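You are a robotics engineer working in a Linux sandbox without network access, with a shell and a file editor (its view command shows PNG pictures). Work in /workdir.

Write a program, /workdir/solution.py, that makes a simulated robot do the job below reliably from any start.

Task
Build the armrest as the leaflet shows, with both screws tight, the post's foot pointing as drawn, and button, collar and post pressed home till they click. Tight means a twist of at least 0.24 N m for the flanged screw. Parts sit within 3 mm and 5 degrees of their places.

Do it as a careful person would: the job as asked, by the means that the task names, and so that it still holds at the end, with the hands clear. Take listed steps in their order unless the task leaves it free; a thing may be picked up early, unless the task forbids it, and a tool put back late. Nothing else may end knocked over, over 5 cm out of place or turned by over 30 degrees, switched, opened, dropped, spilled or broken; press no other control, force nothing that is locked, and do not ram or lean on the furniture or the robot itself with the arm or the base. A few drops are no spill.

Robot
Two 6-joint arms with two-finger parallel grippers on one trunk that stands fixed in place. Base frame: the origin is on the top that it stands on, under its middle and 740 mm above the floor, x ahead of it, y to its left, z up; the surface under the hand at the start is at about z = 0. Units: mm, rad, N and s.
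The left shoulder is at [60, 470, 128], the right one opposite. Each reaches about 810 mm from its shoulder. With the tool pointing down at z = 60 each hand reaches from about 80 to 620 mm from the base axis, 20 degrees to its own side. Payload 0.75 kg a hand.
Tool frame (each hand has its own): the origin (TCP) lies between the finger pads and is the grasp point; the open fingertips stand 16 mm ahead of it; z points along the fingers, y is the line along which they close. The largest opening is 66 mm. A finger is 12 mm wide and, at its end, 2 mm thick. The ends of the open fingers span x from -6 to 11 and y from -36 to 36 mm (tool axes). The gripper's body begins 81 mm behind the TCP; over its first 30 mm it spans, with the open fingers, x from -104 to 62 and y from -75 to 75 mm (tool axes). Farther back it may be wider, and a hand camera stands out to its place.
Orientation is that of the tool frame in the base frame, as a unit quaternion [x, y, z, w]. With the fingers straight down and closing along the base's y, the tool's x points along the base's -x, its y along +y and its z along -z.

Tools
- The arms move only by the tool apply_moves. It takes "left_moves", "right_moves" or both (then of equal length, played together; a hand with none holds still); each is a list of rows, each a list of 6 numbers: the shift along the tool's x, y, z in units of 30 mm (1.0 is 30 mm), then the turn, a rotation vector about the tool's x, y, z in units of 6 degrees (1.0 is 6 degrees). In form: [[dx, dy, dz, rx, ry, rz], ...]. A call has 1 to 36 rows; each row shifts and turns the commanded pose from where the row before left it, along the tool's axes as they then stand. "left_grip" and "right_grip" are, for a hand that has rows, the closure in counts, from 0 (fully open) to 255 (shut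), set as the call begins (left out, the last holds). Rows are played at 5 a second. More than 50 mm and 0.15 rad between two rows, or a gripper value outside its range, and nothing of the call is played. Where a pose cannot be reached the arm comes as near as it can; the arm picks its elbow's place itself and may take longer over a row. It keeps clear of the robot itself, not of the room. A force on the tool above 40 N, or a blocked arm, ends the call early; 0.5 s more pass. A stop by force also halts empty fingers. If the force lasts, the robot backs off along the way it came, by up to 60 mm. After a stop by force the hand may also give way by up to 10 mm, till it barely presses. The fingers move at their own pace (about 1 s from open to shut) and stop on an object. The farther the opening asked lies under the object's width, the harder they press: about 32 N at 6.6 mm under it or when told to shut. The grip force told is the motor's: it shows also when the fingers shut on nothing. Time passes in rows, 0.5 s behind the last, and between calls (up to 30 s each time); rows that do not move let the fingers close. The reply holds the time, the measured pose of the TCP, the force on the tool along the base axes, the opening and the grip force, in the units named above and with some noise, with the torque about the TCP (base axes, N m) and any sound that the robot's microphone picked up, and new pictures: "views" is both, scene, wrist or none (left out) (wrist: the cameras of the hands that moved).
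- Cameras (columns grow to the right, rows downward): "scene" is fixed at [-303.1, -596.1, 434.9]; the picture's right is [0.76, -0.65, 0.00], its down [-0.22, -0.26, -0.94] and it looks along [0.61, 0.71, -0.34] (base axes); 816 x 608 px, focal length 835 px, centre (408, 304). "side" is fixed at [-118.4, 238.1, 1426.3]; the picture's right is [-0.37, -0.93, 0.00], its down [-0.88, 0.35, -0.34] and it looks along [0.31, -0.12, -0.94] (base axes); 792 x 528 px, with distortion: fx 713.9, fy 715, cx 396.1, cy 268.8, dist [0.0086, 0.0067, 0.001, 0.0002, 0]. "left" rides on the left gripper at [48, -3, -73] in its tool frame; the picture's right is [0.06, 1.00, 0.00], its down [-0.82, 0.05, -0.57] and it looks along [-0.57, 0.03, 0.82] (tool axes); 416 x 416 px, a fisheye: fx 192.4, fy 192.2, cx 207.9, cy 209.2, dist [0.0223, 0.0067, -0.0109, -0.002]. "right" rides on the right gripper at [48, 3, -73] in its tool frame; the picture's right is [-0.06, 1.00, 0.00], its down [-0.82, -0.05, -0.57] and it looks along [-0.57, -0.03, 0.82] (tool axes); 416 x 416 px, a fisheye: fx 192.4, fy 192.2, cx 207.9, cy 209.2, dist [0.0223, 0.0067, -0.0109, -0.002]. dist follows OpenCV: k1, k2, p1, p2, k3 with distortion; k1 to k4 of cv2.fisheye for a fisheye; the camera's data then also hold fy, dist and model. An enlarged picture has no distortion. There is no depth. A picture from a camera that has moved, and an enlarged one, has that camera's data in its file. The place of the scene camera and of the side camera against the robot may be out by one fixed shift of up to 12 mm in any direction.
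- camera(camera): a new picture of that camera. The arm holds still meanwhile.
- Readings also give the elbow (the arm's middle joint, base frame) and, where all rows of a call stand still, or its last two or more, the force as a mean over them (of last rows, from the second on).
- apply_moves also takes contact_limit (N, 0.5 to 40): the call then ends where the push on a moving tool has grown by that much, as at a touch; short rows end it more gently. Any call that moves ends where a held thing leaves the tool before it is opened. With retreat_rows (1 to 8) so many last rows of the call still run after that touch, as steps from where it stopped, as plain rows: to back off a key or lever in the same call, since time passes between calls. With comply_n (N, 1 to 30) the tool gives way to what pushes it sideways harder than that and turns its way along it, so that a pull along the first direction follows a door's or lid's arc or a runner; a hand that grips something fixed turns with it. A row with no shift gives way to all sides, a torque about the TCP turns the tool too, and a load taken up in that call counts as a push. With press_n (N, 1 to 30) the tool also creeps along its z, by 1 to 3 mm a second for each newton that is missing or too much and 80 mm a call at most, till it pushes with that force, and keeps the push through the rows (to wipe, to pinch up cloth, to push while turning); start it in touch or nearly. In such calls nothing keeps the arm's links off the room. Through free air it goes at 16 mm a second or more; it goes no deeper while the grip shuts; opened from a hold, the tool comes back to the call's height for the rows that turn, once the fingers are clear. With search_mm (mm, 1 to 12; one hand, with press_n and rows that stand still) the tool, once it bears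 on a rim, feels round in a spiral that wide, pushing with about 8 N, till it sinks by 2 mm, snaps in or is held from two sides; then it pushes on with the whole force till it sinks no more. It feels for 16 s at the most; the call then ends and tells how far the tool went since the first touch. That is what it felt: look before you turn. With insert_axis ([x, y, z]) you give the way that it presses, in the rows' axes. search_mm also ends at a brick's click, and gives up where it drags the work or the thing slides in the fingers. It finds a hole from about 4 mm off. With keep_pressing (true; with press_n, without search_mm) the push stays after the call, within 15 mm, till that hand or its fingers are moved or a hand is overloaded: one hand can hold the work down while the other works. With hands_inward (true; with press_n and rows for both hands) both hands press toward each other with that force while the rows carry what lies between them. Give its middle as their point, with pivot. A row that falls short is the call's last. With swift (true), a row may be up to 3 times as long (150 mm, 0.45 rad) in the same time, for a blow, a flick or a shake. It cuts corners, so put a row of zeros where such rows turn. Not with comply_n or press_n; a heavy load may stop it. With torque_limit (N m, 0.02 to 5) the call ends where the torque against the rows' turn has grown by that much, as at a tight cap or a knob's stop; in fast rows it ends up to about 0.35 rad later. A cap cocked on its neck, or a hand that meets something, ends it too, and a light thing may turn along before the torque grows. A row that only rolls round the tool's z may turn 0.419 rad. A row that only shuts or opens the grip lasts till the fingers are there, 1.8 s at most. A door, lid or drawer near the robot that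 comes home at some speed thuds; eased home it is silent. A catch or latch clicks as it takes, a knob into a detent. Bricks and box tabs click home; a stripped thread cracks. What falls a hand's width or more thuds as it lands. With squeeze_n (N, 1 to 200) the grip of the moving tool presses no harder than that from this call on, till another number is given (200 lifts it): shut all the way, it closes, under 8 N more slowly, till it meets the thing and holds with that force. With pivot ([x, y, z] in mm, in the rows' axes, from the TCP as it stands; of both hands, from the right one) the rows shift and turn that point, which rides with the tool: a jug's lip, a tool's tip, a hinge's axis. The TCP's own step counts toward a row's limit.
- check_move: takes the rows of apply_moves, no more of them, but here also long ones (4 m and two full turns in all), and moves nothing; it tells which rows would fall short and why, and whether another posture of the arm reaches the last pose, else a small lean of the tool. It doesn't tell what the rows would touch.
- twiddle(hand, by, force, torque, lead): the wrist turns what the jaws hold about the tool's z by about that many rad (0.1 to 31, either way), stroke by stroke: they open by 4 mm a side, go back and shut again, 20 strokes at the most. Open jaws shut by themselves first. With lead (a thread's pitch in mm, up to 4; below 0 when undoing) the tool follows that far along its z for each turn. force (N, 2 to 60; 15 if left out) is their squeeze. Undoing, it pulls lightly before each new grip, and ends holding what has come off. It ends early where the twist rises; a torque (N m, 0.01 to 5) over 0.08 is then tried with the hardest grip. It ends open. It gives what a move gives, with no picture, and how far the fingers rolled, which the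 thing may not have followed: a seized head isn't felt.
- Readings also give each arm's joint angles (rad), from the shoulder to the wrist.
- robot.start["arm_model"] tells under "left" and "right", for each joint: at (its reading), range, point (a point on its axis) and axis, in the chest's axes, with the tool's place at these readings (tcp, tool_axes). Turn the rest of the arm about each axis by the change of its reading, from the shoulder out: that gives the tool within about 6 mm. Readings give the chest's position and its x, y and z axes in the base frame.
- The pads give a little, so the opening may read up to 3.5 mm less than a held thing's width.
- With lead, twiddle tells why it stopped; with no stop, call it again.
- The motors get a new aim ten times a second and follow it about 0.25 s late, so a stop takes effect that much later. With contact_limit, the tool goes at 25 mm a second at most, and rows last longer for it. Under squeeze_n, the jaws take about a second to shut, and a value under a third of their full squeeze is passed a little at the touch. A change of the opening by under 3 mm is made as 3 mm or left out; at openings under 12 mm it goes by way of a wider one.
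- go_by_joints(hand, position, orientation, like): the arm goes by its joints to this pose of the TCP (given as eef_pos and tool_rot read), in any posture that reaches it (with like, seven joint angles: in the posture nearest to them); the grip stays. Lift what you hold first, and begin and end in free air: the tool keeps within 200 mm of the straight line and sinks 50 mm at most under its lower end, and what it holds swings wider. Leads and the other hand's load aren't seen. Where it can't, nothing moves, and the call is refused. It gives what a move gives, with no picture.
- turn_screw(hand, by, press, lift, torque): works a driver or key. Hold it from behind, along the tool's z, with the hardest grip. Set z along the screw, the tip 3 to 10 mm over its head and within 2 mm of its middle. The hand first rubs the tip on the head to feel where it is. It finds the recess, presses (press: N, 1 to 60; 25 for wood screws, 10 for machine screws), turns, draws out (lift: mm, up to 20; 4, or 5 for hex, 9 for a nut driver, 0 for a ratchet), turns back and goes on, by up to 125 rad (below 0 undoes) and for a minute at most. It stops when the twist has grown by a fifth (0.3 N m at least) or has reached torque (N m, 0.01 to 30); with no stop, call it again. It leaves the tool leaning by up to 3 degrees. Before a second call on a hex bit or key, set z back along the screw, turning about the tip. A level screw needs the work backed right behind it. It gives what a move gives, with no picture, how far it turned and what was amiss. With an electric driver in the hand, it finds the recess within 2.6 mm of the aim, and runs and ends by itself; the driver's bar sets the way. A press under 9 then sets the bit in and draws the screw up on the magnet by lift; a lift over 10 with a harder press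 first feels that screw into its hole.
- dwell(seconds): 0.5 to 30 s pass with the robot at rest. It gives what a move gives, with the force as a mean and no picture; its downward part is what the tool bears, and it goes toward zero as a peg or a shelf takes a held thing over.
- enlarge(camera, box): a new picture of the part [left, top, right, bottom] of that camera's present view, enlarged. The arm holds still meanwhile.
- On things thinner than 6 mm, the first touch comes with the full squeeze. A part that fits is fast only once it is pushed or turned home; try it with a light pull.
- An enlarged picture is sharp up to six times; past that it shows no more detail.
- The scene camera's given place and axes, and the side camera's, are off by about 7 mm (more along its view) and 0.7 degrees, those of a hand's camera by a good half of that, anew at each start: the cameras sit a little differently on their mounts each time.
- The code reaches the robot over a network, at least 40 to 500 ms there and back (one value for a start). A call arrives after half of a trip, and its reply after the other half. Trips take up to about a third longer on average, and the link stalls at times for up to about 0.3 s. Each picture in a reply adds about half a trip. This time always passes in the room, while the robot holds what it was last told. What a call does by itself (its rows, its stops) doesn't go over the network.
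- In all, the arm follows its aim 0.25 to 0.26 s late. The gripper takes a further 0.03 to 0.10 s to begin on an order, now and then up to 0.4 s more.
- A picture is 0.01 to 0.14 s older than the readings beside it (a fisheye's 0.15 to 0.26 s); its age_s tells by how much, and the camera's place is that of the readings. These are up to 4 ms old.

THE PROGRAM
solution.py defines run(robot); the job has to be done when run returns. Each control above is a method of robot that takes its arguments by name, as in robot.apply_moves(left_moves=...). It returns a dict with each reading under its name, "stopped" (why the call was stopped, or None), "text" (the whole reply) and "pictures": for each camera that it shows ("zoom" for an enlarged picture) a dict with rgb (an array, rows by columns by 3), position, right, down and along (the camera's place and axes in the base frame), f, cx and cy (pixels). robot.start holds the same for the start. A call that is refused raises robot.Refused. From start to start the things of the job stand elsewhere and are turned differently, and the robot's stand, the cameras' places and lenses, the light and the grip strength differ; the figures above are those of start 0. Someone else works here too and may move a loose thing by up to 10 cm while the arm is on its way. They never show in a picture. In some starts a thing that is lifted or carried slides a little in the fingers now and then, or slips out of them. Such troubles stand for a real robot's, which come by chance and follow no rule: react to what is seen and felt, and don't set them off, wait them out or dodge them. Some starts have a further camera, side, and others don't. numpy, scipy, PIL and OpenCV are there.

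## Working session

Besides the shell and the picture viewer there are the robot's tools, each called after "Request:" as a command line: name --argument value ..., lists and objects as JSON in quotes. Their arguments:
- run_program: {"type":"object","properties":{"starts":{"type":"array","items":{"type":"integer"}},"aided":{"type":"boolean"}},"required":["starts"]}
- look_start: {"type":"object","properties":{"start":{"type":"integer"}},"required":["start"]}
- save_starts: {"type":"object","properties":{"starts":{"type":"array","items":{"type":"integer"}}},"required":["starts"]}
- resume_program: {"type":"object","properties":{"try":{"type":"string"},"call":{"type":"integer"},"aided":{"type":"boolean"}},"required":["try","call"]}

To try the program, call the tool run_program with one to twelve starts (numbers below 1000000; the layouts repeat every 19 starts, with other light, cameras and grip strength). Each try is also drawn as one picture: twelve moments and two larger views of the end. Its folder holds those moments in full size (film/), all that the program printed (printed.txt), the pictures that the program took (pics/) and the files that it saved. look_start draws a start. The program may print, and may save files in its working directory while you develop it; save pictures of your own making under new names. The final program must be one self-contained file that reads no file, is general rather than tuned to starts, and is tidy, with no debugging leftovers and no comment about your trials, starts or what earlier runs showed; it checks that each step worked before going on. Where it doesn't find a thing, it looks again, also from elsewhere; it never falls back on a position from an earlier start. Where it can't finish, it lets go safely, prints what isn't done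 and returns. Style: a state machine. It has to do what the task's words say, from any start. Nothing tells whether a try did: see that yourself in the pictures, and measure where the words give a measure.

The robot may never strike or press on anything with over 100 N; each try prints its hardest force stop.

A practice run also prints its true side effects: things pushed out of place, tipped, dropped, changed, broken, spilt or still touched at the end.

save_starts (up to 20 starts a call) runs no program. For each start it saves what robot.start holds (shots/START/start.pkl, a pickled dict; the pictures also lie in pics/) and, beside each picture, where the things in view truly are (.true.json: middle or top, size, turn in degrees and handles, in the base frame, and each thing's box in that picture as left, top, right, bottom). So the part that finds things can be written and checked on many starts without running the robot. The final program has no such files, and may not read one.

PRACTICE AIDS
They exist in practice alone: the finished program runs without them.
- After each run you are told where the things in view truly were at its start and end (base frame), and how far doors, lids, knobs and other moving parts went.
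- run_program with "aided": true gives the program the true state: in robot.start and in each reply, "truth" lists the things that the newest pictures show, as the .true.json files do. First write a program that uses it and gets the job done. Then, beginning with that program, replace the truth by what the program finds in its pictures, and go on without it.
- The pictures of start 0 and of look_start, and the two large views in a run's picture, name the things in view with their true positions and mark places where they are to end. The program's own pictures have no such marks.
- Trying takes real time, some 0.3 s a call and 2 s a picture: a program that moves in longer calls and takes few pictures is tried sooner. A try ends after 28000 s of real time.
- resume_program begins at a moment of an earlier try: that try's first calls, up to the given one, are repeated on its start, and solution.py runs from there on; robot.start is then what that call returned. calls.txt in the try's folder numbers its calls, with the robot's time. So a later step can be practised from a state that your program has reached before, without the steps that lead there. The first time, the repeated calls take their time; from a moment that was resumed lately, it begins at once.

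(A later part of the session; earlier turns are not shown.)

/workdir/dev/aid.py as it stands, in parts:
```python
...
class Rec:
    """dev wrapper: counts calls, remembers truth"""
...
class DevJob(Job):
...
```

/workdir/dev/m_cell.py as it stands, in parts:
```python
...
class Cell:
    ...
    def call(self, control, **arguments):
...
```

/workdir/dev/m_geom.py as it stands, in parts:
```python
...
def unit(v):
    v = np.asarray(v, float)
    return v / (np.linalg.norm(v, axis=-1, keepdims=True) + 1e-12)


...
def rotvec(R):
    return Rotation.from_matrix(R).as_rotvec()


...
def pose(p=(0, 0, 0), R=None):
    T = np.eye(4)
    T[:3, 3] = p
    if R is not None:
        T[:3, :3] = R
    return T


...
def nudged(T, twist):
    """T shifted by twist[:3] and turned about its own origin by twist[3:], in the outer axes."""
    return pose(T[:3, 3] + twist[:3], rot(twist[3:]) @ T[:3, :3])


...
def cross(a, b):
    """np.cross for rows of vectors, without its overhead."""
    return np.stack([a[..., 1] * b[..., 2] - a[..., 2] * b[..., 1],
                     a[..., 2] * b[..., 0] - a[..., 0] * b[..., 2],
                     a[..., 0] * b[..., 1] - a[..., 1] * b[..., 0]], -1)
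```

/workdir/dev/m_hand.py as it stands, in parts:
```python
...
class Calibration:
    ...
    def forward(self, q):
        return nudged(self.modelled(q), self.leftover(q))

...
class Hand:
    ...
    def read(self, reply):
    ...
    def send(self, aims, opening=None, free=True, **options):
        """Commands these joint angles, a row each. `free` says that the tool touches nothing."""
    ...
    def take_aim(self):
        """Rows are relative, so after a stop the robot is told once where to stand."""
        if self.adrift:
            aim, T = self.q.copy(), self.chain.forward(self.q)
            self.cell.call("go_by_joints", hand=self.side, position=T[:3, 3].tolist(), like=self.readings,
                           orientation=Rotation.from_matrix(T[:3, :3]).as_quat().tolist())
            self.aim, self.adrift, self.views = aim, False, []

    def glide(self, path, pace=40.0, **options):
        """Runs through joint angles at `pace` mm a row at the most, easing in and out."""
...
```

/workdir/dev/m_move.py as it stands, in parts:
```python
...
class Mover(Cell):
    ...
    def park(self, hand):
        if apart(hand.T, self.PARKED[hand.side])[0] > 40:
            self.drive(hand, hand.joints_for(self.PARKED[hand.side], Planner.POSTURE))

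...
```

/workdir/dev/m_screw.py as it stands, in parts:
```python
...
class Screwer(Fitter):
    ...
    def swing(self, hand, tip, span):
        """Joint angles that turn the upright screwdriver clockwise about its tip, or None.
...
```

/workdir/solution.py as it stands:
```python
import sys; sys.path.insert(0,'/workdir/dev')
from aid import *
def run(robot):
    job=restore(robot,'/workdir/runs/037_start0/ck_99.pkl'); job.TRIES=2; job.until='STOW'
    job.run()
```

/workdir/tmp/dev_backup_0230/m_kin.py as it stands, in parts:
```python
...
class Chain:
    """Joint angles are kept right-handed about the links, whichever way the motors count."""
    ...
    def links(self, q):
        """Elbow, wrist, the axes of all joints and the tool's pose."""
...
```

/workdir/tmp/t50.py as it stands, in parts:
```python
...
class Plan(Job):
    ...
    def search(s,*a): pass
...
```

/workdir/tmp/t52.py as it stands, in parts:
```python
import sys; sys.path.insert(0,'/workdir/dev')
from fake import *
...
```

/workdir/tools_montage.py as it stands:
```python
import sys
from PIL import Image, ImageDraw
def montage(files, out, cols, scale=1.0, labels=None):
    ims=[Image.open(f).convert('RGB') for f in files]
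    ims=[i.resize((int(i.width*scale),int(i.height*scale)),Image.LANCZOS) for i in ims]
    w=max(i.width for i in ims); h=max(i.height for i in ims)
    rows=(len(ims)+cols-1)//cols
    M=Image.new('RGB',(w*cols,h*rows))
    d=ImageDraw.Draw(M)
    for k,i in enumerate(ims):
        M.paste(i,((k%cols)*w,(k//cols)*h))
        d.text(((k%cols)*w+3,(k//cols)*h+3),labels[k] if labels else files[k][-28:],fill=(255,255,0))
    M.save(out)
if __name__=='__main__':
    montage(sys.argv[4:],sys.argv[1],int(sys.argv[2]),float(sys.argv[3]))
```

```bash
cd /workdir/runs/039_start0; awk '($1>=652 && $1<=682)' trace.txt | sed 's/|ld[^|]*|/|/; s/  */ /g' | cut -c1-175; python ../../tools_montage.py /workdir/tmp/m.png 3 1.0 n091_hold.jpg n093_hold.jpg n095_hold.jpg
```

```text
652 r 1 settle da 0 2 0 0 0 4 |dq -0 0 -0 0 0 2 |a-q -5 3 -12 6 5 15 | [336.1 -58.5 64.0] [-0.9 -1.3 2.8] 0.17 31.0
653 r 3 lower da 0 18 0 0 0 0 |dq -4 9 -3 19 1 4 |a-q -1 12 -9 -13 4 11 | [336.2 -55.7 64.1] [-3.8 -3.4 9.5] -0.07 31.0
654 r 2 tighten da 12 -51 113 29 -112 -30 |dq 9 -54 87 46 -94 -23 |a-q 1 15 16 -30 -14 4 | [336.1 -55.9 63.5] [3.3 1.2 20.0] 0.18 31.0
655 r 7 tighten da 240 -238 306 333 -803 54 |dq 238 -241 307 335 -805 16 |a-q 4 17 15 -32 -12 41 | [339.2 -55.5 63.4] [4.6 4.5 18.4] 0.13 31.0
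656 r 6 tighten da 305 18 -17 -109 -772 478 |dq 305 8 2 -168 -781 509 |a-q 4 27 -4 27 -3 11 | [336.9 -58.9 63.1] [-1.9 -6.9 13.0] 0.09 31.0
657 r 4 tighten da 142 141 -184 235 -459 -10 |dq 141 142 -180 218 -461 -7 |a-q 5 27 -8 44 -1 7 | [338.7 -59.4 63.0] [0.9 -6.2 12.6] 0.17 31.0
658 r 2 tighten da 38 95 -139 89 -206 1 |dq 39 98 -138 89 -204 -2 |a-q 3 24 -9 44 -3 10 | [337.5 -58.8 60.9] [-0.3 -5.8 14.6] 0.11 31.0
659 r 1 tighten da -7 -37 -4 -36 8 -0 |dq 0 4 -7 6 -6 -1 |a-q -4 -17 -6 2 11 11 | [337.3 -58.5 60.8] [-0.5 -3.1 1.9] -0.01 31.0
660 r 2 tighten da 0 -30 0 0 0 0 |dq -1 -0 -0 1 1 0 |a-q -3 -47 -6 1 10 10 | [337.4 -58.5 60.8] [1.8 4.6 -3.1] -0.08 31.0
661 r 17 tighten da -733 67 -60 -527 2348 -531 |dq -730 23 -47 -534 2347 -527 |a-q -6 -3 -18 8 12 6 | [336.3 -59.1 64.1] [-4.8 -3.0 -1.2] -0.20 31.0
662 r 1 tighten da -0 1 3 8 1 1 |dq -2 3 -2 2 3 0 |a-q -5 -4 -13 15 10 7 | [336.4 -59.1 64.0] [-2.7 -1.6 -0.2] -0.14 31.0
663 r 1 tighten da 0 0 0 0 0 0 |dq -0 1 -1 -0 0 0 |a-q -5 -4 -12 15 9 7 | [336.6 -59.0 64.0] [-3.4 -1.8 -0.4] -0.11 31.0
665 r 1 settle da 0 14 0 11 0 16 |dq -1 9 0 9 0 18 |a-q -4 0 -12 17 9 6 | [335.2 -60.3 62.9] [-2.8 -4.2 1.9] -0.02 31.0
666 r 1 settle da 3 0 0 0 0 -14 |dq -1 2 -1 4 3 -4 |a-q 0 -2 -11 13 6 -5 | [335.2 -59.7 62.8] [-3.3 -3.5 2.0] -0.06 31.0
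667 r 1 settle da 0 0 0 0 0 -3 |dq 0 0 0 1 -0 -1 |a-q 0 -2 -11 12 6 -6 | [335.1 -59.4 62.8] [-3.1 -3.4 2.2] -0.05 31.0
668 r 3 lower da 0 19 0 0 0 0 |dq 1 9 -2 19 4 -13 |a-q -1 8 -9 -7 2 7 | [334.8 -54.9 62.5] [-4.0 -4.1 7.5] -0.15 31.0
669 r 2 tighten da 12 -46 99 17 -116 -14 |dq 12 -48 76 43 -97 -8 |a-q -1 9 14 -32 -17 1 | [335.5 -53.9 62.1] [3.9 0.6 20.0] 0.20 31.0
670 r 7 tighten da 239 -238 304 362 -802 32 |dq 235 -243 302 341 -800 12 |a-q 4 14 16 -12 -18 21 | [338.3 -56.1 62.2] [5.9 4.8 15.3] 0.14 31.0
671 r 6 tighten da 306 15 -12 -200 -777 568 |dq 306 7 8 -237 -789 578 |a-q 4 22 -3 25 -6 10 | [335.8 -59.4 60.8] [-1.6 -6.1 10.5] 0.16 31.0
672 r 4 tighten da 144 139 -180 254 -459 -26 |dq 144 142 -178 235 -465 -21 |a-q 3 20 -6 43 0 5 | [337.5 -60.0 60.6] [1.5 -3.6 11.9] 0.33 31.0
673 r 2 tighten da 38 95 -139 94 -206 -5 |dq 41 94 -136 88 -203 -19 |a-q 0 21 -8 49 -3 19 | [336.6 -60.6 61.0] [0.1 -7.0 13.0] 0.81 31.0
674 r 1 tighten da -3 -36 -5 -38 6 -19 |dq 1 2 -3 1 -2 -2 |a-q -3 -18 -10 10 5 2 | [336.4 -60.4 60.8] [0.40 0.70 1.70] 0.17 31.0
675 r 2 tighten da 0 -32 0 0 0 0 |dq -0 -0 -0 1 0 0 |a-q -3 -49 -9 9 5 2 | [336.2 -60.3 60.7] [1.7 5.6 -2.4] 0.19 31.0
676 r 17 tighten da -741 73 -68 -488 2353 -542 |dq -335 -255 306 -565 1058 103 |a-q -410 279 -382 86 1300 -644 | [336.9 -55.3 62.0] [2.2 3.7 -2.5] -0.22 31.0
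677 r 21 tighten da -304 214 -273 64 969 -491 |dq -0 -1 1 -7 -2 12 |a-q -714 494 -656 156 2271 -1147 | [336.9 -55.1 62.4] [3.1 2.9 -2.0] 0.14 31.0
678 r 1 tighten da 0 0 0 0 0 0 |dq 0 -0 -0 10 -0 -9 |a-q -714 494 -656 147 2271 -1137 | [336.8 -55.1 62.5] [0.8 1.0 -2.6] -0.07 31.0
679 r 2 settle da 0 0 0 0 0 0 |dq 0 0 0 0 0 0 |a-q -714 494 -656 147 2271 -1137 | [332.4 -59.9 64.2] [0.8 1.0 -2.6] -0.07 31.0
680 l 1 recover da -1 -8 2 3 -1 -1 |dq 0 0 0 0 0 0 |a-q 3 -20 -4 -0 1 -0 | [331.5 382.0 239.9] [1.20 0.60 0.40] -0.02 31.5
681 r 3 recover da 103 -87 96 -14 -329 159 |dq -43 87 -175 1363 -155 -1197 |a-q -568 321 -384 -1231 2098 218 | [340.9 -60.9 61.3] [-0.7 -3.1 19.5] 0.05 31.0
682 r 20 retreat da -41 47 -236 1498 -231 -1337 |dq -83 11 -44 -2025 -978 -141 |a-q -526 356 -576 2292 2844 -977 | [476.5 -309.1 514.6] [-1.7 -2.6 -1.7] 0.12 37.0
```

View /workdir/tmp/m.png

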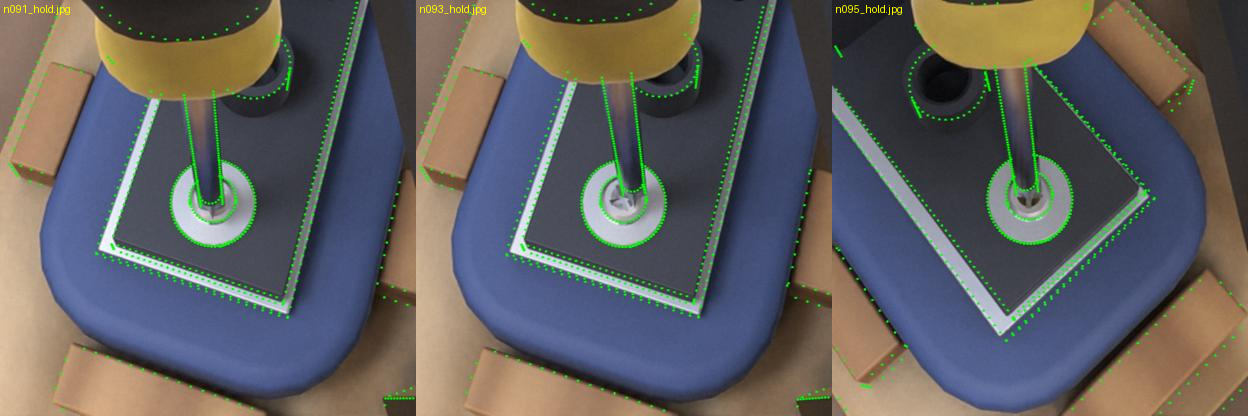

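```bash
cd /workdir/runs/039_start0; awk '($1>=659 && $1<=662) || ($1>=673 && $1<=683)' calls.txt | cut -c1-200; head -3 calls.txt; cat printed.txt | head -5; python - <<'EOF'
import pickle
s=pickle.load(open('/workdir/shots/0/start.pkl','rb'))
print(s['arm_model']['right']['range'])
EOF
grep -n "def swing_joints" -A28 /workdir/runs/029_start0/solution.py | head -50
```

```text
659 979.3 s apply_moves
660 980.4 s apply_moves
661 984.7 s apply_moves
662 985.6 s apply_moves
673 998.9 s apply_moves
674 999.8 s apply_moves
675 1000.9 s apply_moves
676 1003.4 s apply_moves
677 1004.3 s apply_moves
678 1005.2 s apply_moves
679 1005.4 s enlarge
680 1006.7 s apply_moves
681 1008.7 s apply_moves
682 1013.4 s apply_moves
683 1018.1 s apply_moves
1 1.8 s apply_moves
2 1.9 s enlarge
3 3.0 s apply_moves
setting the sleeve over the studs: the left hand was stopped: stopped in row 5 (left hand): the force on the tool passed its limit at 48 N (the readings are from after the stop); the commanded pose is now the measured one
tightening the screws: apply_moves was refused: row 1 steps farther than a row can; nothing moved
freeing the right hand: the right hand cannot move there in a line
freeing the right hand: apply_moves was refused: row 1 steps farther than a row can; nothing moved
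freeing the right hand: apply_moves was refused: row 10 steps farther than a row can; nothing moved
[[-3.05433, 3.05433], [-1.81514, 1.22173], [0.0, 0.0], [0.03491, 3.10669], [-3.05433, 3.05433], [-1.8326, 2.19911], [-3.05433, 3.05433]]
3:def swing_joints(h,hold,point,heading0,phis):
4-    q=vec(math.radians(heading0),.4,1.4,math.pi/2,.9,math.pi/2); out=[]
5-    s=np.r_[.05,.05,.05,np.radians([2,2,.5])]
6-    for phi in phis:
7-        for _ in range(12):
8-            T=h.calibration.forward(q); D=T@hold; J=h.chain.jacobian(q+h.calibration.bend(q)); J[:3]+=cross(J[3:].T,D[:3,3]-T[:3,3]).T
9-            e=np.r_[point-D[:3,3],np.cross(D[:3,2],EZ)[:2],wrapped(math.radians(heading0+phi-heading(T[:3,2])))]
10-            A=np.r_[J/s[:,None],np.eye(6)[3:4]/.35]; r=np.r_[e/s,(math.pi/2-q[3])/.35]
11-            step=np.linalg.lstsq(A,r,rcond=None)[0]; q=q+step/max(1,np.abs(step).max()/.3)
12-        out.append((q,np.linalg.norm(e[:3]),angle(D[:3,2],EZ)))
13-    return out
14-def run(robot):
15-    c=restore(robot,'/workdir/runs/025_start0/ck_304.pkl'); b=c.robot; h=c.hands[1]
16-    try:
17-        up=h.joints_for(shifted(h.T,200*EZ)); h.glide(list(np.linspace(h.q,up,8)[1:]),30)
18-        T=h.chain.forward(h.q)
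19-        b.go_by_joints(hand='right',position=T[:3,3].tolist(),orientation=Rotation.from_matrix(T[:3,:3]).as_quat().tolist(),like=list(b.last['right_joint angles']))
20-        h.aim=h.q.copy(); h.lead=np.zeros(6); h.read(b.last)
21-        g=pinches((0,0,174),33.4,9,(-18,),(EY,),toward=-EX)[0]; p=vec(330,-120,120); hd=heading(p-h.chain.shoulder)
22-        P=swing_joints(h,inv(g.tool),p,hd,np.arange(50,-51,-5.)); Q=[x[0] for x in P]
23-        h.glide(list(np.linspace(h.q,Q[0],30)[1:]),28); print(h.q,Q[0],h.lead*1e3)
24-        for q in Q[1:]:
25-            h.send([q+h.lead],free=False); print(q,((h.aim-h.q)*1e3).round())
26-        for k in range(3):
27-            t=b.time; h.send([q+h.lead for q in (Q if k%2 else Q[::-1])[1:]],free=False); print(b.time-t,h.q,((h.aim-h.q)*1e3).round())
28-        t=b.time; h.glide(Q[1:],20); print(b.time-t,h.q,((h.aim-h.q)*1e3).round())
29-        t=b.time; h.glide(Q[::-1][1:],28); print(b.time-t,h.q,((h.aim-h.q)*1e3).round())
30-    finally: b.save()
```

```bash
cd /workdir; cat > solution.py <<'EOF'
import sys; sys.path.insert(0,'/workdir/dev')
from aid import *
def run(robot):
    c=DevJob(Rec(robot)); b=c.robot; h=c.hands[1]
    c.jig=pose((345,35,0)); c.pad.T=c.jig.copy()
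    c.park(c.hands[0])
    h.hold=inv(DRIVER.grasps[0].tool)
    path=c.swing(h,vec(345,-50,90),52)
    h.take_aim(); h.glide(list(np.linspace(h.q,path[0],30)[1:]),40)
    rng=np.random.default_rng(1); base=None
    def rows(aims):
        out=[]; T=h.chain.forward(h.aim)
        for a in aims:
            st,T=inv(T)@h.chain.forward(a),h.chain.forward(a); out.append(np.r_[st[:3,3]/30,np.degrees(rotvec(st[:3,:3]))/6].tolist())
        return out
    n=0
    for k in range(400):
        # a pass whose pitch axis is offset by e from the singular line
        e=rng.choice([0,.003,.01,.02,.04,.08])*rng.choice([-1,1]); count=int(rng.integers(15,22)); ph=rng.random()
        P=np.array(path); t=np.clip((np.arange(count+1)+ph-.5)/count*20,0,20)
        aims=[np.array([np.interp(x,np.arange(21),col) for col in P.T]) for x in t]
        R=[]; T=h.chain.forward(h.aim)
        for a in aims:
            T2=h.chain.forward(a); T2=nudged(T2,np.r_[0,0,0,e*unit(np.cross(EZ,T2[:3,2]))]); st=inv(T)@T2; T=T2
            R.append(np.r_[st[:3,3]/30,np.degrees(rotvec(st[:3,:3]))/6].tolist())
        r=b.check_move(right_moves=R); txt=r['text'].replace('\n',' ')
        if k==0: print(txt[:400]); base=txt[:25]
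        elif txt[:25]!=base:
            n+=1; print(k,e,count,'%.2f'%ph,txt[:330] if n<4 else txt[:60])
        if n>25: break
    print(n,k)
EOF
```

```text
(no output)
```

Request:
run_program --starts '[0]'

```text
start 0: the program ran to its end; ended at 78 s after 404 calls; force stops 0; side effects: none; picture: runs/040_start0/film.png
truly, at the start (base frame, mm): backing plate middle [335.0, 240.0, 24.0], turned 0.0 degrees; arm sleeve middle [313.0, 434.0, 50.0], turned 164.0 degrees; button spring middle [269.0, 114.0, 13.0], turned -168.0 degrees; flanged screw middle [470.0, 62.0, 9.0], turned 33.0 degrees; flanged screw middle [369.0, -191.0, 9.0], turned -156.0 degrees; height button middle [323.0, -183.0, 11.0], turned -7.0 degrees; guide collar middle [120.0, -142.0, 9.0], turned 159.0 degrees; arm post middle [483.0, -111.0, 24.0], turned 1.0 degrees; arm pad middle [345.0, 35.0, 31.0], turned -90.0 degrees; cross screwdriver middle [435.0, -284.0, 15.0], turned -24.0 degrees; leaflet middle [629.0, 75.0, 133.0], turned -90.0 degrees
truly, at the end (base frame, mm): backing plate middle [335.0, 240.0, 24.0], turned 0.0 degrees; arm sleeve middle [313.0, 434.0, 50.0], turned 164.0 degrees; button spring middle [269.0, 114.0, 13.0], turned -168.0 degrees; flanged screw middle [470.0, 62.0, 9.0], turned 33.0 degrees; flanged screw middle [369.0, -191.0, 9.0], turned -156.0 degrees; height button middle [323.0, -183.0, 11.0], turned -7.0 degrees; guide collar middle [120.0, -142.0, 9.0], turned 159.0 degrees; arm post middle [483.0, -111.0, 24.0], turned 1.0 degrees; arm pad middle [345.0, 35.0, 31.0], turned -90.0 degrees; cross screwdriver middle [435.0, -284.0, 15.0], turned -24.0 degrees; leaflet middle [629.0, 75.0, 133.0], turned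 -90.0 degrees; insulating tape middle [635.0, 515.0, 10.0], turned -90.0 degrees
right hand would fall short: row 12, 13, 14, 15, 16 (row 12: the arm can't take that pose from this posture; short by 1.0 mm and 0.07 rad; no clear posture reaches the last pose from here; it does with the tool turned by [0.087, 0.0, 0.244] rad about the base axes)
69 0.01 17 0.38 every row is in reach
134 0.01 17 0.13 every row is in reach
169 0.01 19 0.31 every row is in reach
243 0.01 19 0.37 every row is in reach
248 0.01 17 0.00 every row is in reach
398 0.01 15 0.02 every row is in reach
6 399
```

```bash
cd /workdir; cat > solution.py <<'EOF'
import sys; sys.path.insert(0,'/workdir/dev')
from aid import *
def run(robot):
    c=DevJob(Rec(robot)); b=c.robot; h=c.hands[1]
    c.jig=pose((345,35,0)); c.pad.T=c.jig.copy()
    c.park(c.hands[0])
    h.hold=inv(DRIVER.grasps[0].tool)
    path=c.swing(h,vec(345,-50,90),52); P=np.array(path)
    h.take_aim(); h.glide(list(np.linspace(h.q,path[0],30)[1:]),40)
    rng=np.random.default_rng(1); shown=0
    def goto(q):
        T=h.chain.forward(q); like=np.zeros(7); like[Chain.JOINTS]=q*h.chain.signs
        c.call('go_by_joints',hand='right',position=T[:3,3].tolist(),like=like.tolist(),orientation=Rotation.from_matrix(T[:3,:3]).as_quat().tolist()); h.aim=q.copy(); return T
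    T=goto(P[0]); side=0
    for count,swift in ((20,0),(14,0),(7,1)):
      line=''
      for e in (0,.01,-.01,.02,-.02,.04,-.04,.07,-.07,.1,-.1):
        for rep in range(2):
            Q=P if side==0 else P[::-1]; ph=rng.random()-.5
            t=np.r_[np.clip((np.arange(1,count)+ph*np.sin(np.arange(1,count)/count*math.pi))/count*20,0,20),20]
            R=[]
            for x in t:
                T2=h.chain.forward(np.array([np.interp(x,np.arange(21),col) for col in Q.T])); T2=nudged(T2,np.r_[0,0,0,e*math.sin(x/20*math.pi)*unit(np.cross(EZ,T2[:3,2]))]); st=inv(T)@T2; T=T2
                R.append(np.r_[st[:3,3]/30,np.degrees(rotvec(st[:3,:3]))/6].tolist())
            t0=b.time
            try: r=c.call('apply_moves',right_moves=R,**({'swift':True} if swift else {}))
            except Trouble as x: line+=' R'; T=goto(Q[0]); continue
            err=np.abs(h.q-Q[-1]).max(); side=1-side
            line+=' %.2f:%.1fs%s'%(e,b.time-t0,'' if err<.1 else 'X')
            if err>=.1:
                if shown<2: print(h.q.round(2).tolist(),r['stopped'],r['text'][:500].replace('\n',' | ')); shown+=1
                T=goto(Q[-1])
      print(count,swift,line)
EOF
```

```text
(no output)
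```

Request:
run_program --starts '[0]'

```text
start 0: the program crashed; ended at 14 s after 7 calls; force stops 0; side effects: none; picture: runs/041_start0/film.png
truly, at the start (base frame, mm): backing plate middle [335.0, 240.0, 24.0], turned 0.0 degrees; arm sleeve middle [313.0, 434.0, 50.0], turned 164.0 degrees; button spring middle [269.0, 114.0, 13.0], turned -168.0 degrees; flanged screw middle [470.0, 62.0, 9.0], turned 33.0 degrees; flanged screw middle [369.0, -191.0, 9.0], turned -156.0 degrees; height button middle [323.0, -183.0, 11.0], turned -7.0 degrees; guide collar middle [120.0, -142.0, 9.0], turned 159.0 degrees; arm post middle [483.0, -111.0, 24.0], turned 1.0 degrees; arm pad middle [345.0, 35.0, 31.0], turned -90.0 degrees; cross screwdriver middle [435.0, -284.0, 15.0], turned -24.0 degrees; leaflet middle [629.0, 75.0, 133.0], turned -90.0 degrees
truly, at the end (base frame, mm): backing plate middle [335.0, 240.0, 24.0], turned 0.0 degrees; arm sleeve middle [313.0, 434.0, 50.0], turned 164.0 degrees; button spring middle [269.0, 114.0, 13.0], turned -168.0 degrees; flanged screw middle [470.0, 62.0, 9.0], turned 33.0 degrees; flanged screw middle [369.0, -191.0, 9.0], turned -156.0 degrees; height button middle [323.0, -183.0, 11.0], turned -7.0 degrees; guide collar middle [120.0, -142.0, 9.0], turned 159.0 degrees; arm post middle [483.0, -111.0, 24.0], turned 1.0 degrees; arm pad middle [345.0, 35.0, 31.0], turned -90.0 degrees; cross screwdriver middle [435.0, -284.0, 15.0], turned -24.0 degrees; leaflet middle [629.0, 75.0, 133.0], turned -90.0 degrees; insulating tape middle [635.0, 515.0, 10.0], turned -90.0 degrees
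[1.34, 0.17, 1.72, 1.81, -1.09, 1.74] None time_s: 13.6 | left_eef_pos: [340.1, 380.3, 244.0] | left_tool_rot: [0.172, 0.985, 0.0, -0.009] | left_force: [3.6, -1.6, 0.8] | left_wrist_torque: [0.06, 0.07, -0.02] | left_gripper_width: 66.0 | left_gripper_force: 0.0 | left_joint angles: [0.307, -0.202, 0.0, 1.74, 0.002, 1.621, -0.038] | left_elbow: [57.9, 471.1, 433.9] | right_eef_pos: [335.5, -53.3, 252.7] | right_tool_rot: [0.815, 0.076, 0.572, -0.046] | right_force: [-1.7, -5.8, -1.2] | right_wrist_torque: [0.09, -0.02, 0.18] | right_gripper_width: 66.0 | right_gri
Traceback (most recent call last):
  File "/workdir/dev/m_cell.py", line 24, in call
    reply = getattr(self.robot, control)(**arguments)
  File "/workdir/dev/aid.py", line 14, in f
    r=getattr(s.r,name)(**k); s.n+=1
Refused: it found no way there; nothing moved

The above exception was the direct cause of the following exception:

Traceback (most recent call last):
  File "solution.py", line 32, in run
    T=goto(Q[-1])
  File "solution.py", line 13, in goto
    c.call('go_by_joints',hand='right',position=T[:3,3].tolist(),like=like.tolist(),orientation=Rotation.from_matrix(T[:3,:3]).as_quat().tolist()); h.aim=q.copy(); return T
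    ~~~~~~^^^^^^^^^^^^^^^^^^^^^^^^^^^^^^^^^^^^^^^^^^^^^^^^^^^^^^^^^^^^^^^^^^^^^^^^^^^^^^^^^^^^^^^^^^^^^^^^^^^^^^^^^^^^^^^^^^^^^^^^^^^^^^^^^^^^^^^^
  File "/workdir/dev/m_cell.py", line 26, in call
    raise Trouble(f"{control} was refused: {refusal}") from refusal
m_hand.Trouble: go_by_joints was refused: it found no way there; nothing moved
```

```bash
cd /workdir; python - <<'EOF'
s=open('solution.py').read()
s=s.replace("print(h.q.round(2).tolist(),r['stopped'],r['text'][:500].replace('\\n',' | ')); shown+=1","print(h.q.round(2).tolist(),Q[-1].round(2).tolist(),r['stopped'],[l for l in r['text'].split('\\n') if not l.startswith(('left_','right_','chest','time'))],[k for k in r if not k.startswith(('left_','right_','chest','time'))]); shown+=1")
s=s.replace("vec(345,-50,90),52","vec(395,-50,70),48")
s=s.replace("def run(robot):","def run(robot):\n    try: go(robot)\n    except Trouble as t: print(t)\ndef go(robot):")
open('solution.py','w').write(s)
EOF
```

```text
(no output)
```

Request:
run_program --starts '[0]'

```text
start 0: the program ran to its end; ended at 98 s after 36 calls; force stops 0; side effects: none; picture: runs/042_start0/film.png
truly, at the start (base frame, mm): backing plate middle [335.0, 240.0, 24.0], turned 0.0 degrees; arm sleeve middle [313.0, 434.0, 50.0], turned 164.0 degrees; button spring middle [269.0, 114.0, 13.0], turned -168.0 degrees; flanged screw middle [470.0, 62.0, 9.0], turned 33.0 degrees; flanged screw middle [369.0, -191.0, 9.0], turned -156.0 degrees; height button middle [323.0, -183.0, 11.0], turned -7.0 degrees; guide collar middle [120.0, -142.0, 9.0], turned 159.0 degrees; arm post middle [483.0, -111.0, 24.0], turned 1.0 degrees; arm pad middle [345.0, 35.0, 31.0], turned -90.0 degrees; cross screwdriver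 middle [435.0, -284.0, 15.0], turned -24.0 degrees; leaflet middle [629.0, 75.0, 133.0], turned -90.0 degrees
truly, at the end (base frame, mm): backing plate middle [335.0, 240.0, 24.0], turned 0.0 degrees; arm sleeve middle [313.0, 434.0, 50.0], turned 164.0 degrees; button spring middle [269.0, 114.0, 13.0], turned -168.0 degrees; flanged screw middle [470.0, 62.0, 9.0], turned 33.0 degrees; flanged screw middle [369.0, -191.0, 9.0], turned -156.0 degrees; height button middle [323.0, -183.0, 11.0], turned -7.0 degrees; guide collar middle [120.0, -142.0, 9.0], turned 159.0 degrees; arm post middle [483.0, -111.0, 24.0], turned 1.0 degrees; arm pad middle [345.0, 35.0, 31.0], turned -90.0 degrees; leaflet middle [629.0, 75.0, 133.0], turned -90.0 degrees; cross screwdriver middle [435.0, -284.0, 15.0], turned -24.0 degrees; insulating tape middle [635.0, 515.0, 10.0], turned -90.0 degrees
[0.89, 0.08, 1.92, 1.42, 0.03, 1.72] [1.25, 0.3, 1.58, 1.81, -1.12, 1.76] None ["right hand out of reach, approached as far as the arm can: row 11 (row 11: the arm can't take that pose from this posture; short by 0.0 mm and 0.07 rad)", "right joints allow a turn about the tool's z of: [1.745, -5.934]"] ['stopped', 'text', 'right hand out of reach, approached as far as the arm can', "right joints allow a turn about the tool's z of", 'pictures']
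[0.89, 0.08, 1.93, 2.09, 0.02, 1.05] [1.25, 0.3, 1.58, 1.81, -1.12, 1.76] None ["right hand out of reach, approached as far as the arm can: row 11 (row 11: the arm can't take that pose from this posture; short by 1.0 mm and 0.087 rad)", "right joints allow a turn about the tool's z of: [2.967, -4.189]"] ['stopped', 'text', 'right hand out of reach, approached as far as the arm can', "right joints allow a turn about the tool's z of", 'pictures']
go_by_joints was refused: it found no way there; nothing moved
```

```bash
cd /workdir; cat > solution.py <<'EOF'
import sys; sys.path.insert(0,'/workdir/dev')
from aid import *
def run(robot):
    try: go(robot)
    except Trouble as t: print(t)
def go(robot):
    c=DevJob(Rec(robot)); b=c.robot; h=c.hands[1]
    c.jig=pose((345,35,0)); c.pad.T=c.jig.copy()
    c.park(c.hands[0])
    mid=vec(0.85,0.1,1.9,math.pi/2,0,math.pi/2); e4=np.eye(6)[4]
    h.take_aim(); h.glide(list(np.linspace(h.q,mid+.4*e4,30)[1:]),40)
    def goto(q):
        T=h.chain.forward(q); like=np.zeros(7); like[Chain.JOINTS]=q*h.chain.signs
        c.call('go_by_joints',hand='right',position=T[:3,3].tolist(),like=like.tolist(),orientation=Rotation.from_matrix(T[:3,:3]).as_quat().tolist()); h.aim=q.copy(); return T
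    T=goto(mid+.4*e4); side=1; W=h.chain.links(mid)[1]; ax=h.chain.links(mid)[2]; perp=np.cross(ax[3],ax[4]); out=open('res.txt','w',buffering=1)
    for step in (.14,.07,.4):
     for ph in (0,.25,.5):
      line=''; chk=''
      for e in (0,.005,.015,-.015,.03,-.03,.06,-.06,.1):
            qs=np.r_[[x for x in side*step*(ph-np.arange(-9,9)) if abs(x)<.36],-side*.4]
            R=[]
            for x in qs:
                T2=pose(W,rot(perp*e*(1-(x/.4)**2)))@pose(-W)@h.chain.forward(mid+x*e4); st=inv(T)@T2; T=T2
                R.append(np.r_[st[:3,3]/30,np.degrees(rotvec(st[:3,:3]))/6].tolist())
            R2=[]
            for r in R:
                n=1 if np.linalg.norm(r[3:])*6<(25 if step>.2 else 8.4) else 2
                if n==1: R2.append(r); continue
                st=pose(np.array(r[:3])*30,rot(np.radians(r[3:])*6)); hf=pose(st[:3,3]/2,rot(np.radians(r[3:])*3))
                for s in (hf,inv(hf)@st): R2.append(np.r_[s[:3,3]/30,np.degrees(rotvec(s[:3,:3]))/6].tolist())
            chk+='.' if 'every row' in b.check_move(right_moves=R2)['text'] else 'x'
            t0=b.time; r=c.call('apply_moves',right_moves=R2,**({'swift':True} if step>.2 else {}))
            bad=any('out of reach' in k for k in r); flip=abs(h.q[3]-mid[3])>1
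            line+=' %s%.1f'%('X' if bad else 'F' if flip else '',b.time-t0-.2*len(R2))
            if bad or flip:
                if abs(h.q[4])<.2 and not flip: T=goto(mid+np.sign(h.q[4])*.4*e4); side=np.sign(h.q[4])
                else: T=goto(mid+side*.4*e4)
            else: side=-side
      print(step,ph,chk,line)
EOF
```

```text
(no output)
```

Request:
run_program --starts '[0]'

```text
start 0: the program ran to its end; ended at 291 s after 227 calls; force stops 0; side effects: none; picture: runs/043_start0/film.png
truly, at the start (base frame, mm): backing plate middle [335.0, 240.0, 24.0], turned 0.0 degrees; arm sleeve middle [313.0, 434.0, 50.0], turned 164.0 degrees; button spring middle [269.0, 114.0, 13.0], turned -168.0 degrees; flanged screw middle [470.0, 62.0, 9.0], turned 33.0 degrees; flanged screw middle [369.0, -191.0, 9.0], turned -156.0 degrees; height button middle [323.0, -183.0, 11.0], turned -7.0 degrees; guide collar middle [120.0, -142.0, 9.0], turned 159.0 degrees; arm post middle [483.0, -111.0, 24.0], turned 1.0 degrees; arm pad middle [345.0, 35.0, 31.0], turned -90.0 degrees; cross screwdriver middle [435.0, -284.0, 15.0], turned -24.0 degrees; leaflet middle [629.0, 75.0, 133.0], turned -90.0 degrees
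truly, at the end (base frame, mm): backing plate middle [335.0, 240.0, 24.0], turned 0.0 degrees; arm sleeve middle [313.0, 434.0, 50.0], turned 164.0 degrees; button spring middle [269.0, 114.0, 13.0], turned -168.0 degrees; flanged screw middle [470.0, 62.0, 9.0], turned 33.0 degrees; flanged screw middle [369.0, -191.0, 9.0], turned -156.0 degrees; height button middle [323.0, -183.0, 11.0], turned -7.0 degrees; guide collar middle [120.0, -142.0, 9.0], turned 159.0 degrees; arm post middle [483.0, -111.0, 24.0], turned 1.0 degrees; cross screwdriver middle [435.0, -284.0, 15.0], turned -24.0 degrees; arm pad middle [345.0, 35.0, 31.0], turned -90.0 degrees; leaflet middle [629.0, 75.0, 133.0], turned -90.0 degrees; marker pen middle [655.0, -405.0, 9.0], turned -105.0 degrees; insulating tape middle [635.0, 515.0, 10.0], turned -90.0 degrees
0.14 0 ..xxxxxxx  0.8 0.9 X0.4 X0.3 X0.4 X0.4 X0.5 X0.4 X0.7
0.14 0.25 ..xxxxxxx  0.8 1.0 X0.3 X0.3 X0.5 X0.5 X0.9 X0.9 X0.6
0.14 0.5 ..xxxxxxx  0.9 0.8 X0.6 X0.3 X0.6 X0.5 X0.8 X0.8 X0.4
0.07 0 ..xxxxxxx  0.9 0.9 X-0.2 X-0.1 X-0.3 X-0.3 X-0.0 X0.1 X-0.1
0.07 0.25 ..xxxxxxx  0.9 0.8 X-0.1 X-0.2 X0.3 X0.2 X0.1 X0.2 X0.2
0.07 0.5 ..xxxxxxx  0.9 0.9 X-0.2 X-0.1 X-0.1 X-0.2 X0.1 X0.3 X-0.1
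0.4 0 ..xxxxxxx  0.9 1.9 X1.2 X1.7 X1.2 X1.0 X1.7 X1.7 X2.0
0.4 0.25 ..xxxxxxx  1.0 1.0 X1.1 2.1 X1.7 X1.3 X1.6 X1.7 X1.9
0.4 0.5 ...xxxxxx  0.9 0.8 2.0 2.0 X1.2 X1.4 X2.0 X1.8 X1.8
```

View /workdir/start0/pics/000_scene.png

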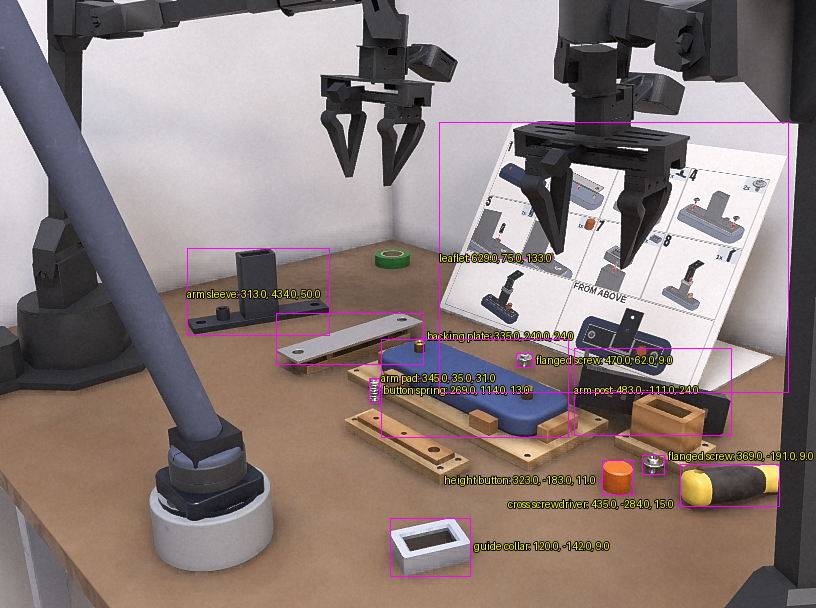

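```bash
cd /workdir
cat > solution.py <<'EOF'
import sys; sys.path.insert(0,'/workdir/dev')
from aid import *
def run(robot):
    c=DevJob(Rec(robot)); b=c.robot; h=c.hands[1]
    c.jig=pose((345,35,0)); c.pad.T=c.jig.copy()
    c.park(c.hands[0]); h.take_aim()
    h.hold=inv(DRIVER.grasps[0].tool)
    def rows(aims):
        out=[]; T=h.chain.forward(h.aim)
        for a in aims:
            st,T=inv(T)@h.chain.forward(a),h.chain.forward(a); out.append(np.r_[st[:3,3]/30,np.degrees(rotvec(st[:3,:3]))/6].tolist())
        return out
    c.things=c.things[1:]
    mid=vec(0.85,0.1,1.9,math.pi/2,0,math.pi/2); e4=np.eye(6)[4]
    h.glide(list(np.linspace(h.q,mid+.3*e4,30)[1:]),40); h.send([mid+x*e4 for x in (.2,.1,0,-.1,-.2,-.3)],free=False)
    import re
    for x,y in ((295,-100),(345,-50),(395,-100),(345,0),(295,70),(345,170)):
        for z in (58,90):
            P=None
            for span in (70,66,62,58,54,50):
                P=P or c.swing(h,vec(x,y,z),span)
                if P: break
            aims=list(np.linspace(h.aim,P[13],8)[1:])+P[14:]
            t=b.check_move(right_moves=rows(aims))['text']; m=re.search(r'row (\d+)',t)
            if m and int(m[1])>7:
                k=int(m[1])+6; q=P[k]; e,w=h.chain.links(q)[:2]; print(x,y,z,span,'fails at turn',round(span-k*span/10),'q',q.round(2).tolist(),'wrist',w.round().tolist(),t[t.find('('):][:70])
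            else: print(x,y,z,span,t[:100],h.chain.links(P[-1])[1].round().tolist())
EOF
```

```text
(no output)
```

Request:
run_program --starts '[0]'

```text
start 0: the program ran to its end; ended at 14 s after 17 calls; force stops 0; side effects: none; picture: runs/044_start0/film.png
truly, at the start (base frame, mm): backing plate middle [335.0, 240.0, 24.0], turned 0.0 degrees; arm sleeve middle [313.0, 434.0, 50.0], turned 164.0 degrees; button spring middle [269.0, 114.0, 13.0], turned -168.0 degrees; flanged screw middle [470.0, 62.0, 9.0], turned 33.0 degrees; flanged screw middle [369.0, -191.0, 9.0], turned -156.0 degrees; height button middle [323.0, -183.0, 11.0], turned -7.0 degrees; guide collar middle [120.0, -142.0, 9.0], turned 159.0 degrees; arm post middle [483.0, -111.0, 24.0], turned 1.0 degrees; arm pad middle [345.0, 35.0, 31.0], turned -90.0 degrees; cross screwdriver middle [435.0, -284.0, 15.0], turned -24.0 degrees; leaflet middle [629.0, 75.0, 133.0], turned -90.0 degrees
truly, at the end (base frame, mm): backing plate middle [335.0, 240.0, 24.0], turned 0.0 degrees; arm sleeve middle [313.0, 434.0, 50.0], turned 164.0 degrees; button spring middle [269.0, 114.0, 13.0], turned -168.0 degrees; flanged screw middle [470.0, 62.0, 9.0], turned 33.0 degrees; flanged screw middle [369.0, -191.0, 9.0], turned -156.0 degrees; height button middle [323.0, -183.0, 11.0], turned -7.0 degrees; guide collar middle [120.0, -142.0, 9.0], turned 159.0 degrees; arm post middle [483.0, -111.0, 24.0], turned 1.0 degrees; arm pad middle [345.0, 35.0, 31.0], turned -90.0 degrees; cross screwdriver middle [435.0, -284.0, 15.0], turned -24.0 degrees; leaflet middle [629.0, 75.0, 133.0], turned -90.0 degrees; insulating tape middle [635.0, 515.0, 10.0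], turned -90.0 degrees; marker pen middle [655.0, -405.0, 9.0], turned -105.0 degrees
295 -100 58 70 fails at turn -35 q [1.39, -0.09, 2.14, 1.65, -0.91, 1.92] wrist [114.0, -176.0, 295.0] (row 9: the arm would meet the robot's body; short by 1.0 mm and 0.122
295 -100 90 70 fails at turn -35 q [1.39, -0.13, 2.07, 1.73, -0.93, 1.78] wrist [113.0, -176.0, 326.0] (row 9: the arm would meet the robot's body; short by 1.0 mm and 0.122
345 -50 58 70 fails at turn -49 q [1.35, 0.24, 1.72, 1.78, -1.14, 1.85] wrist [149.0, -74.0, 294.0] (row 11: the arm would meet the robot's body; short by 1.0 mm and 0.05
345 -50 90 70 fails at turn -49 q [1.35, 0.2, 1.66, 1.82, -1.16, 1.75] wrist [149.0, -74.0, 326.0] (row 11: the arm would meet the robot's body; short by 1.0 mm and 0.05
395 -100 58 70 every row is in reach [212.0, -26.0, 294.0]
395 -100 90 70 every row is in reach [212.0, -26.0, 326.0]
345 0 58 70 fails at turn -49 q [1.37, 0.36, 1.53, 1.8, -1.12, 1.78] wrist [150.0, -34.0, 294.0] (row 11: the arm would meet the robot's body; short by 1.0 mm and 0.12
345 0 90 70 fails at turn -49 q [1.37, 0.33, 1.47, 1.84, -1.15, 1.68] wrist [150.0, -34.0, 325.0] (row 11: the arm would meet the robot's body; short by 1.0 mm and 0.12
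295 70 58 70 fails at turn -28 q [1.38, 0.29, 1.63, 1.68, -0.66, 1.72] wrist [141.0, -53.0, 294.0] (row 8: the arm would meet the robot's body; short by 1.0 mm and 0.105
295 70 90 70 fails at turn -28 q [1.38, 0.26, 1.58, 1.77, -0.68, 1.59] wrist [139.0, -54.0, 324.0] (row 8: the arm would meet the robot's body; short by 1.0 mm and 0.122
345 170 58 54 fails at turn -38 q [1.38, 0.79, 0.81, 1.96, -0.91, 1.35] wrist [168.0, 74.0, 290.0] (row 11: the arm would meet the robot's body; short by 1.0 mm and 0.08
345 170 90 54 fails at turn -32 q [1.35, 0.7, 0.86, 2.01, -0.82, 1.26] wrist [176.0, 57.0, 321.0] (row 10: the arm would meet the robot's body; short by 1.0 mm and 0.05
```

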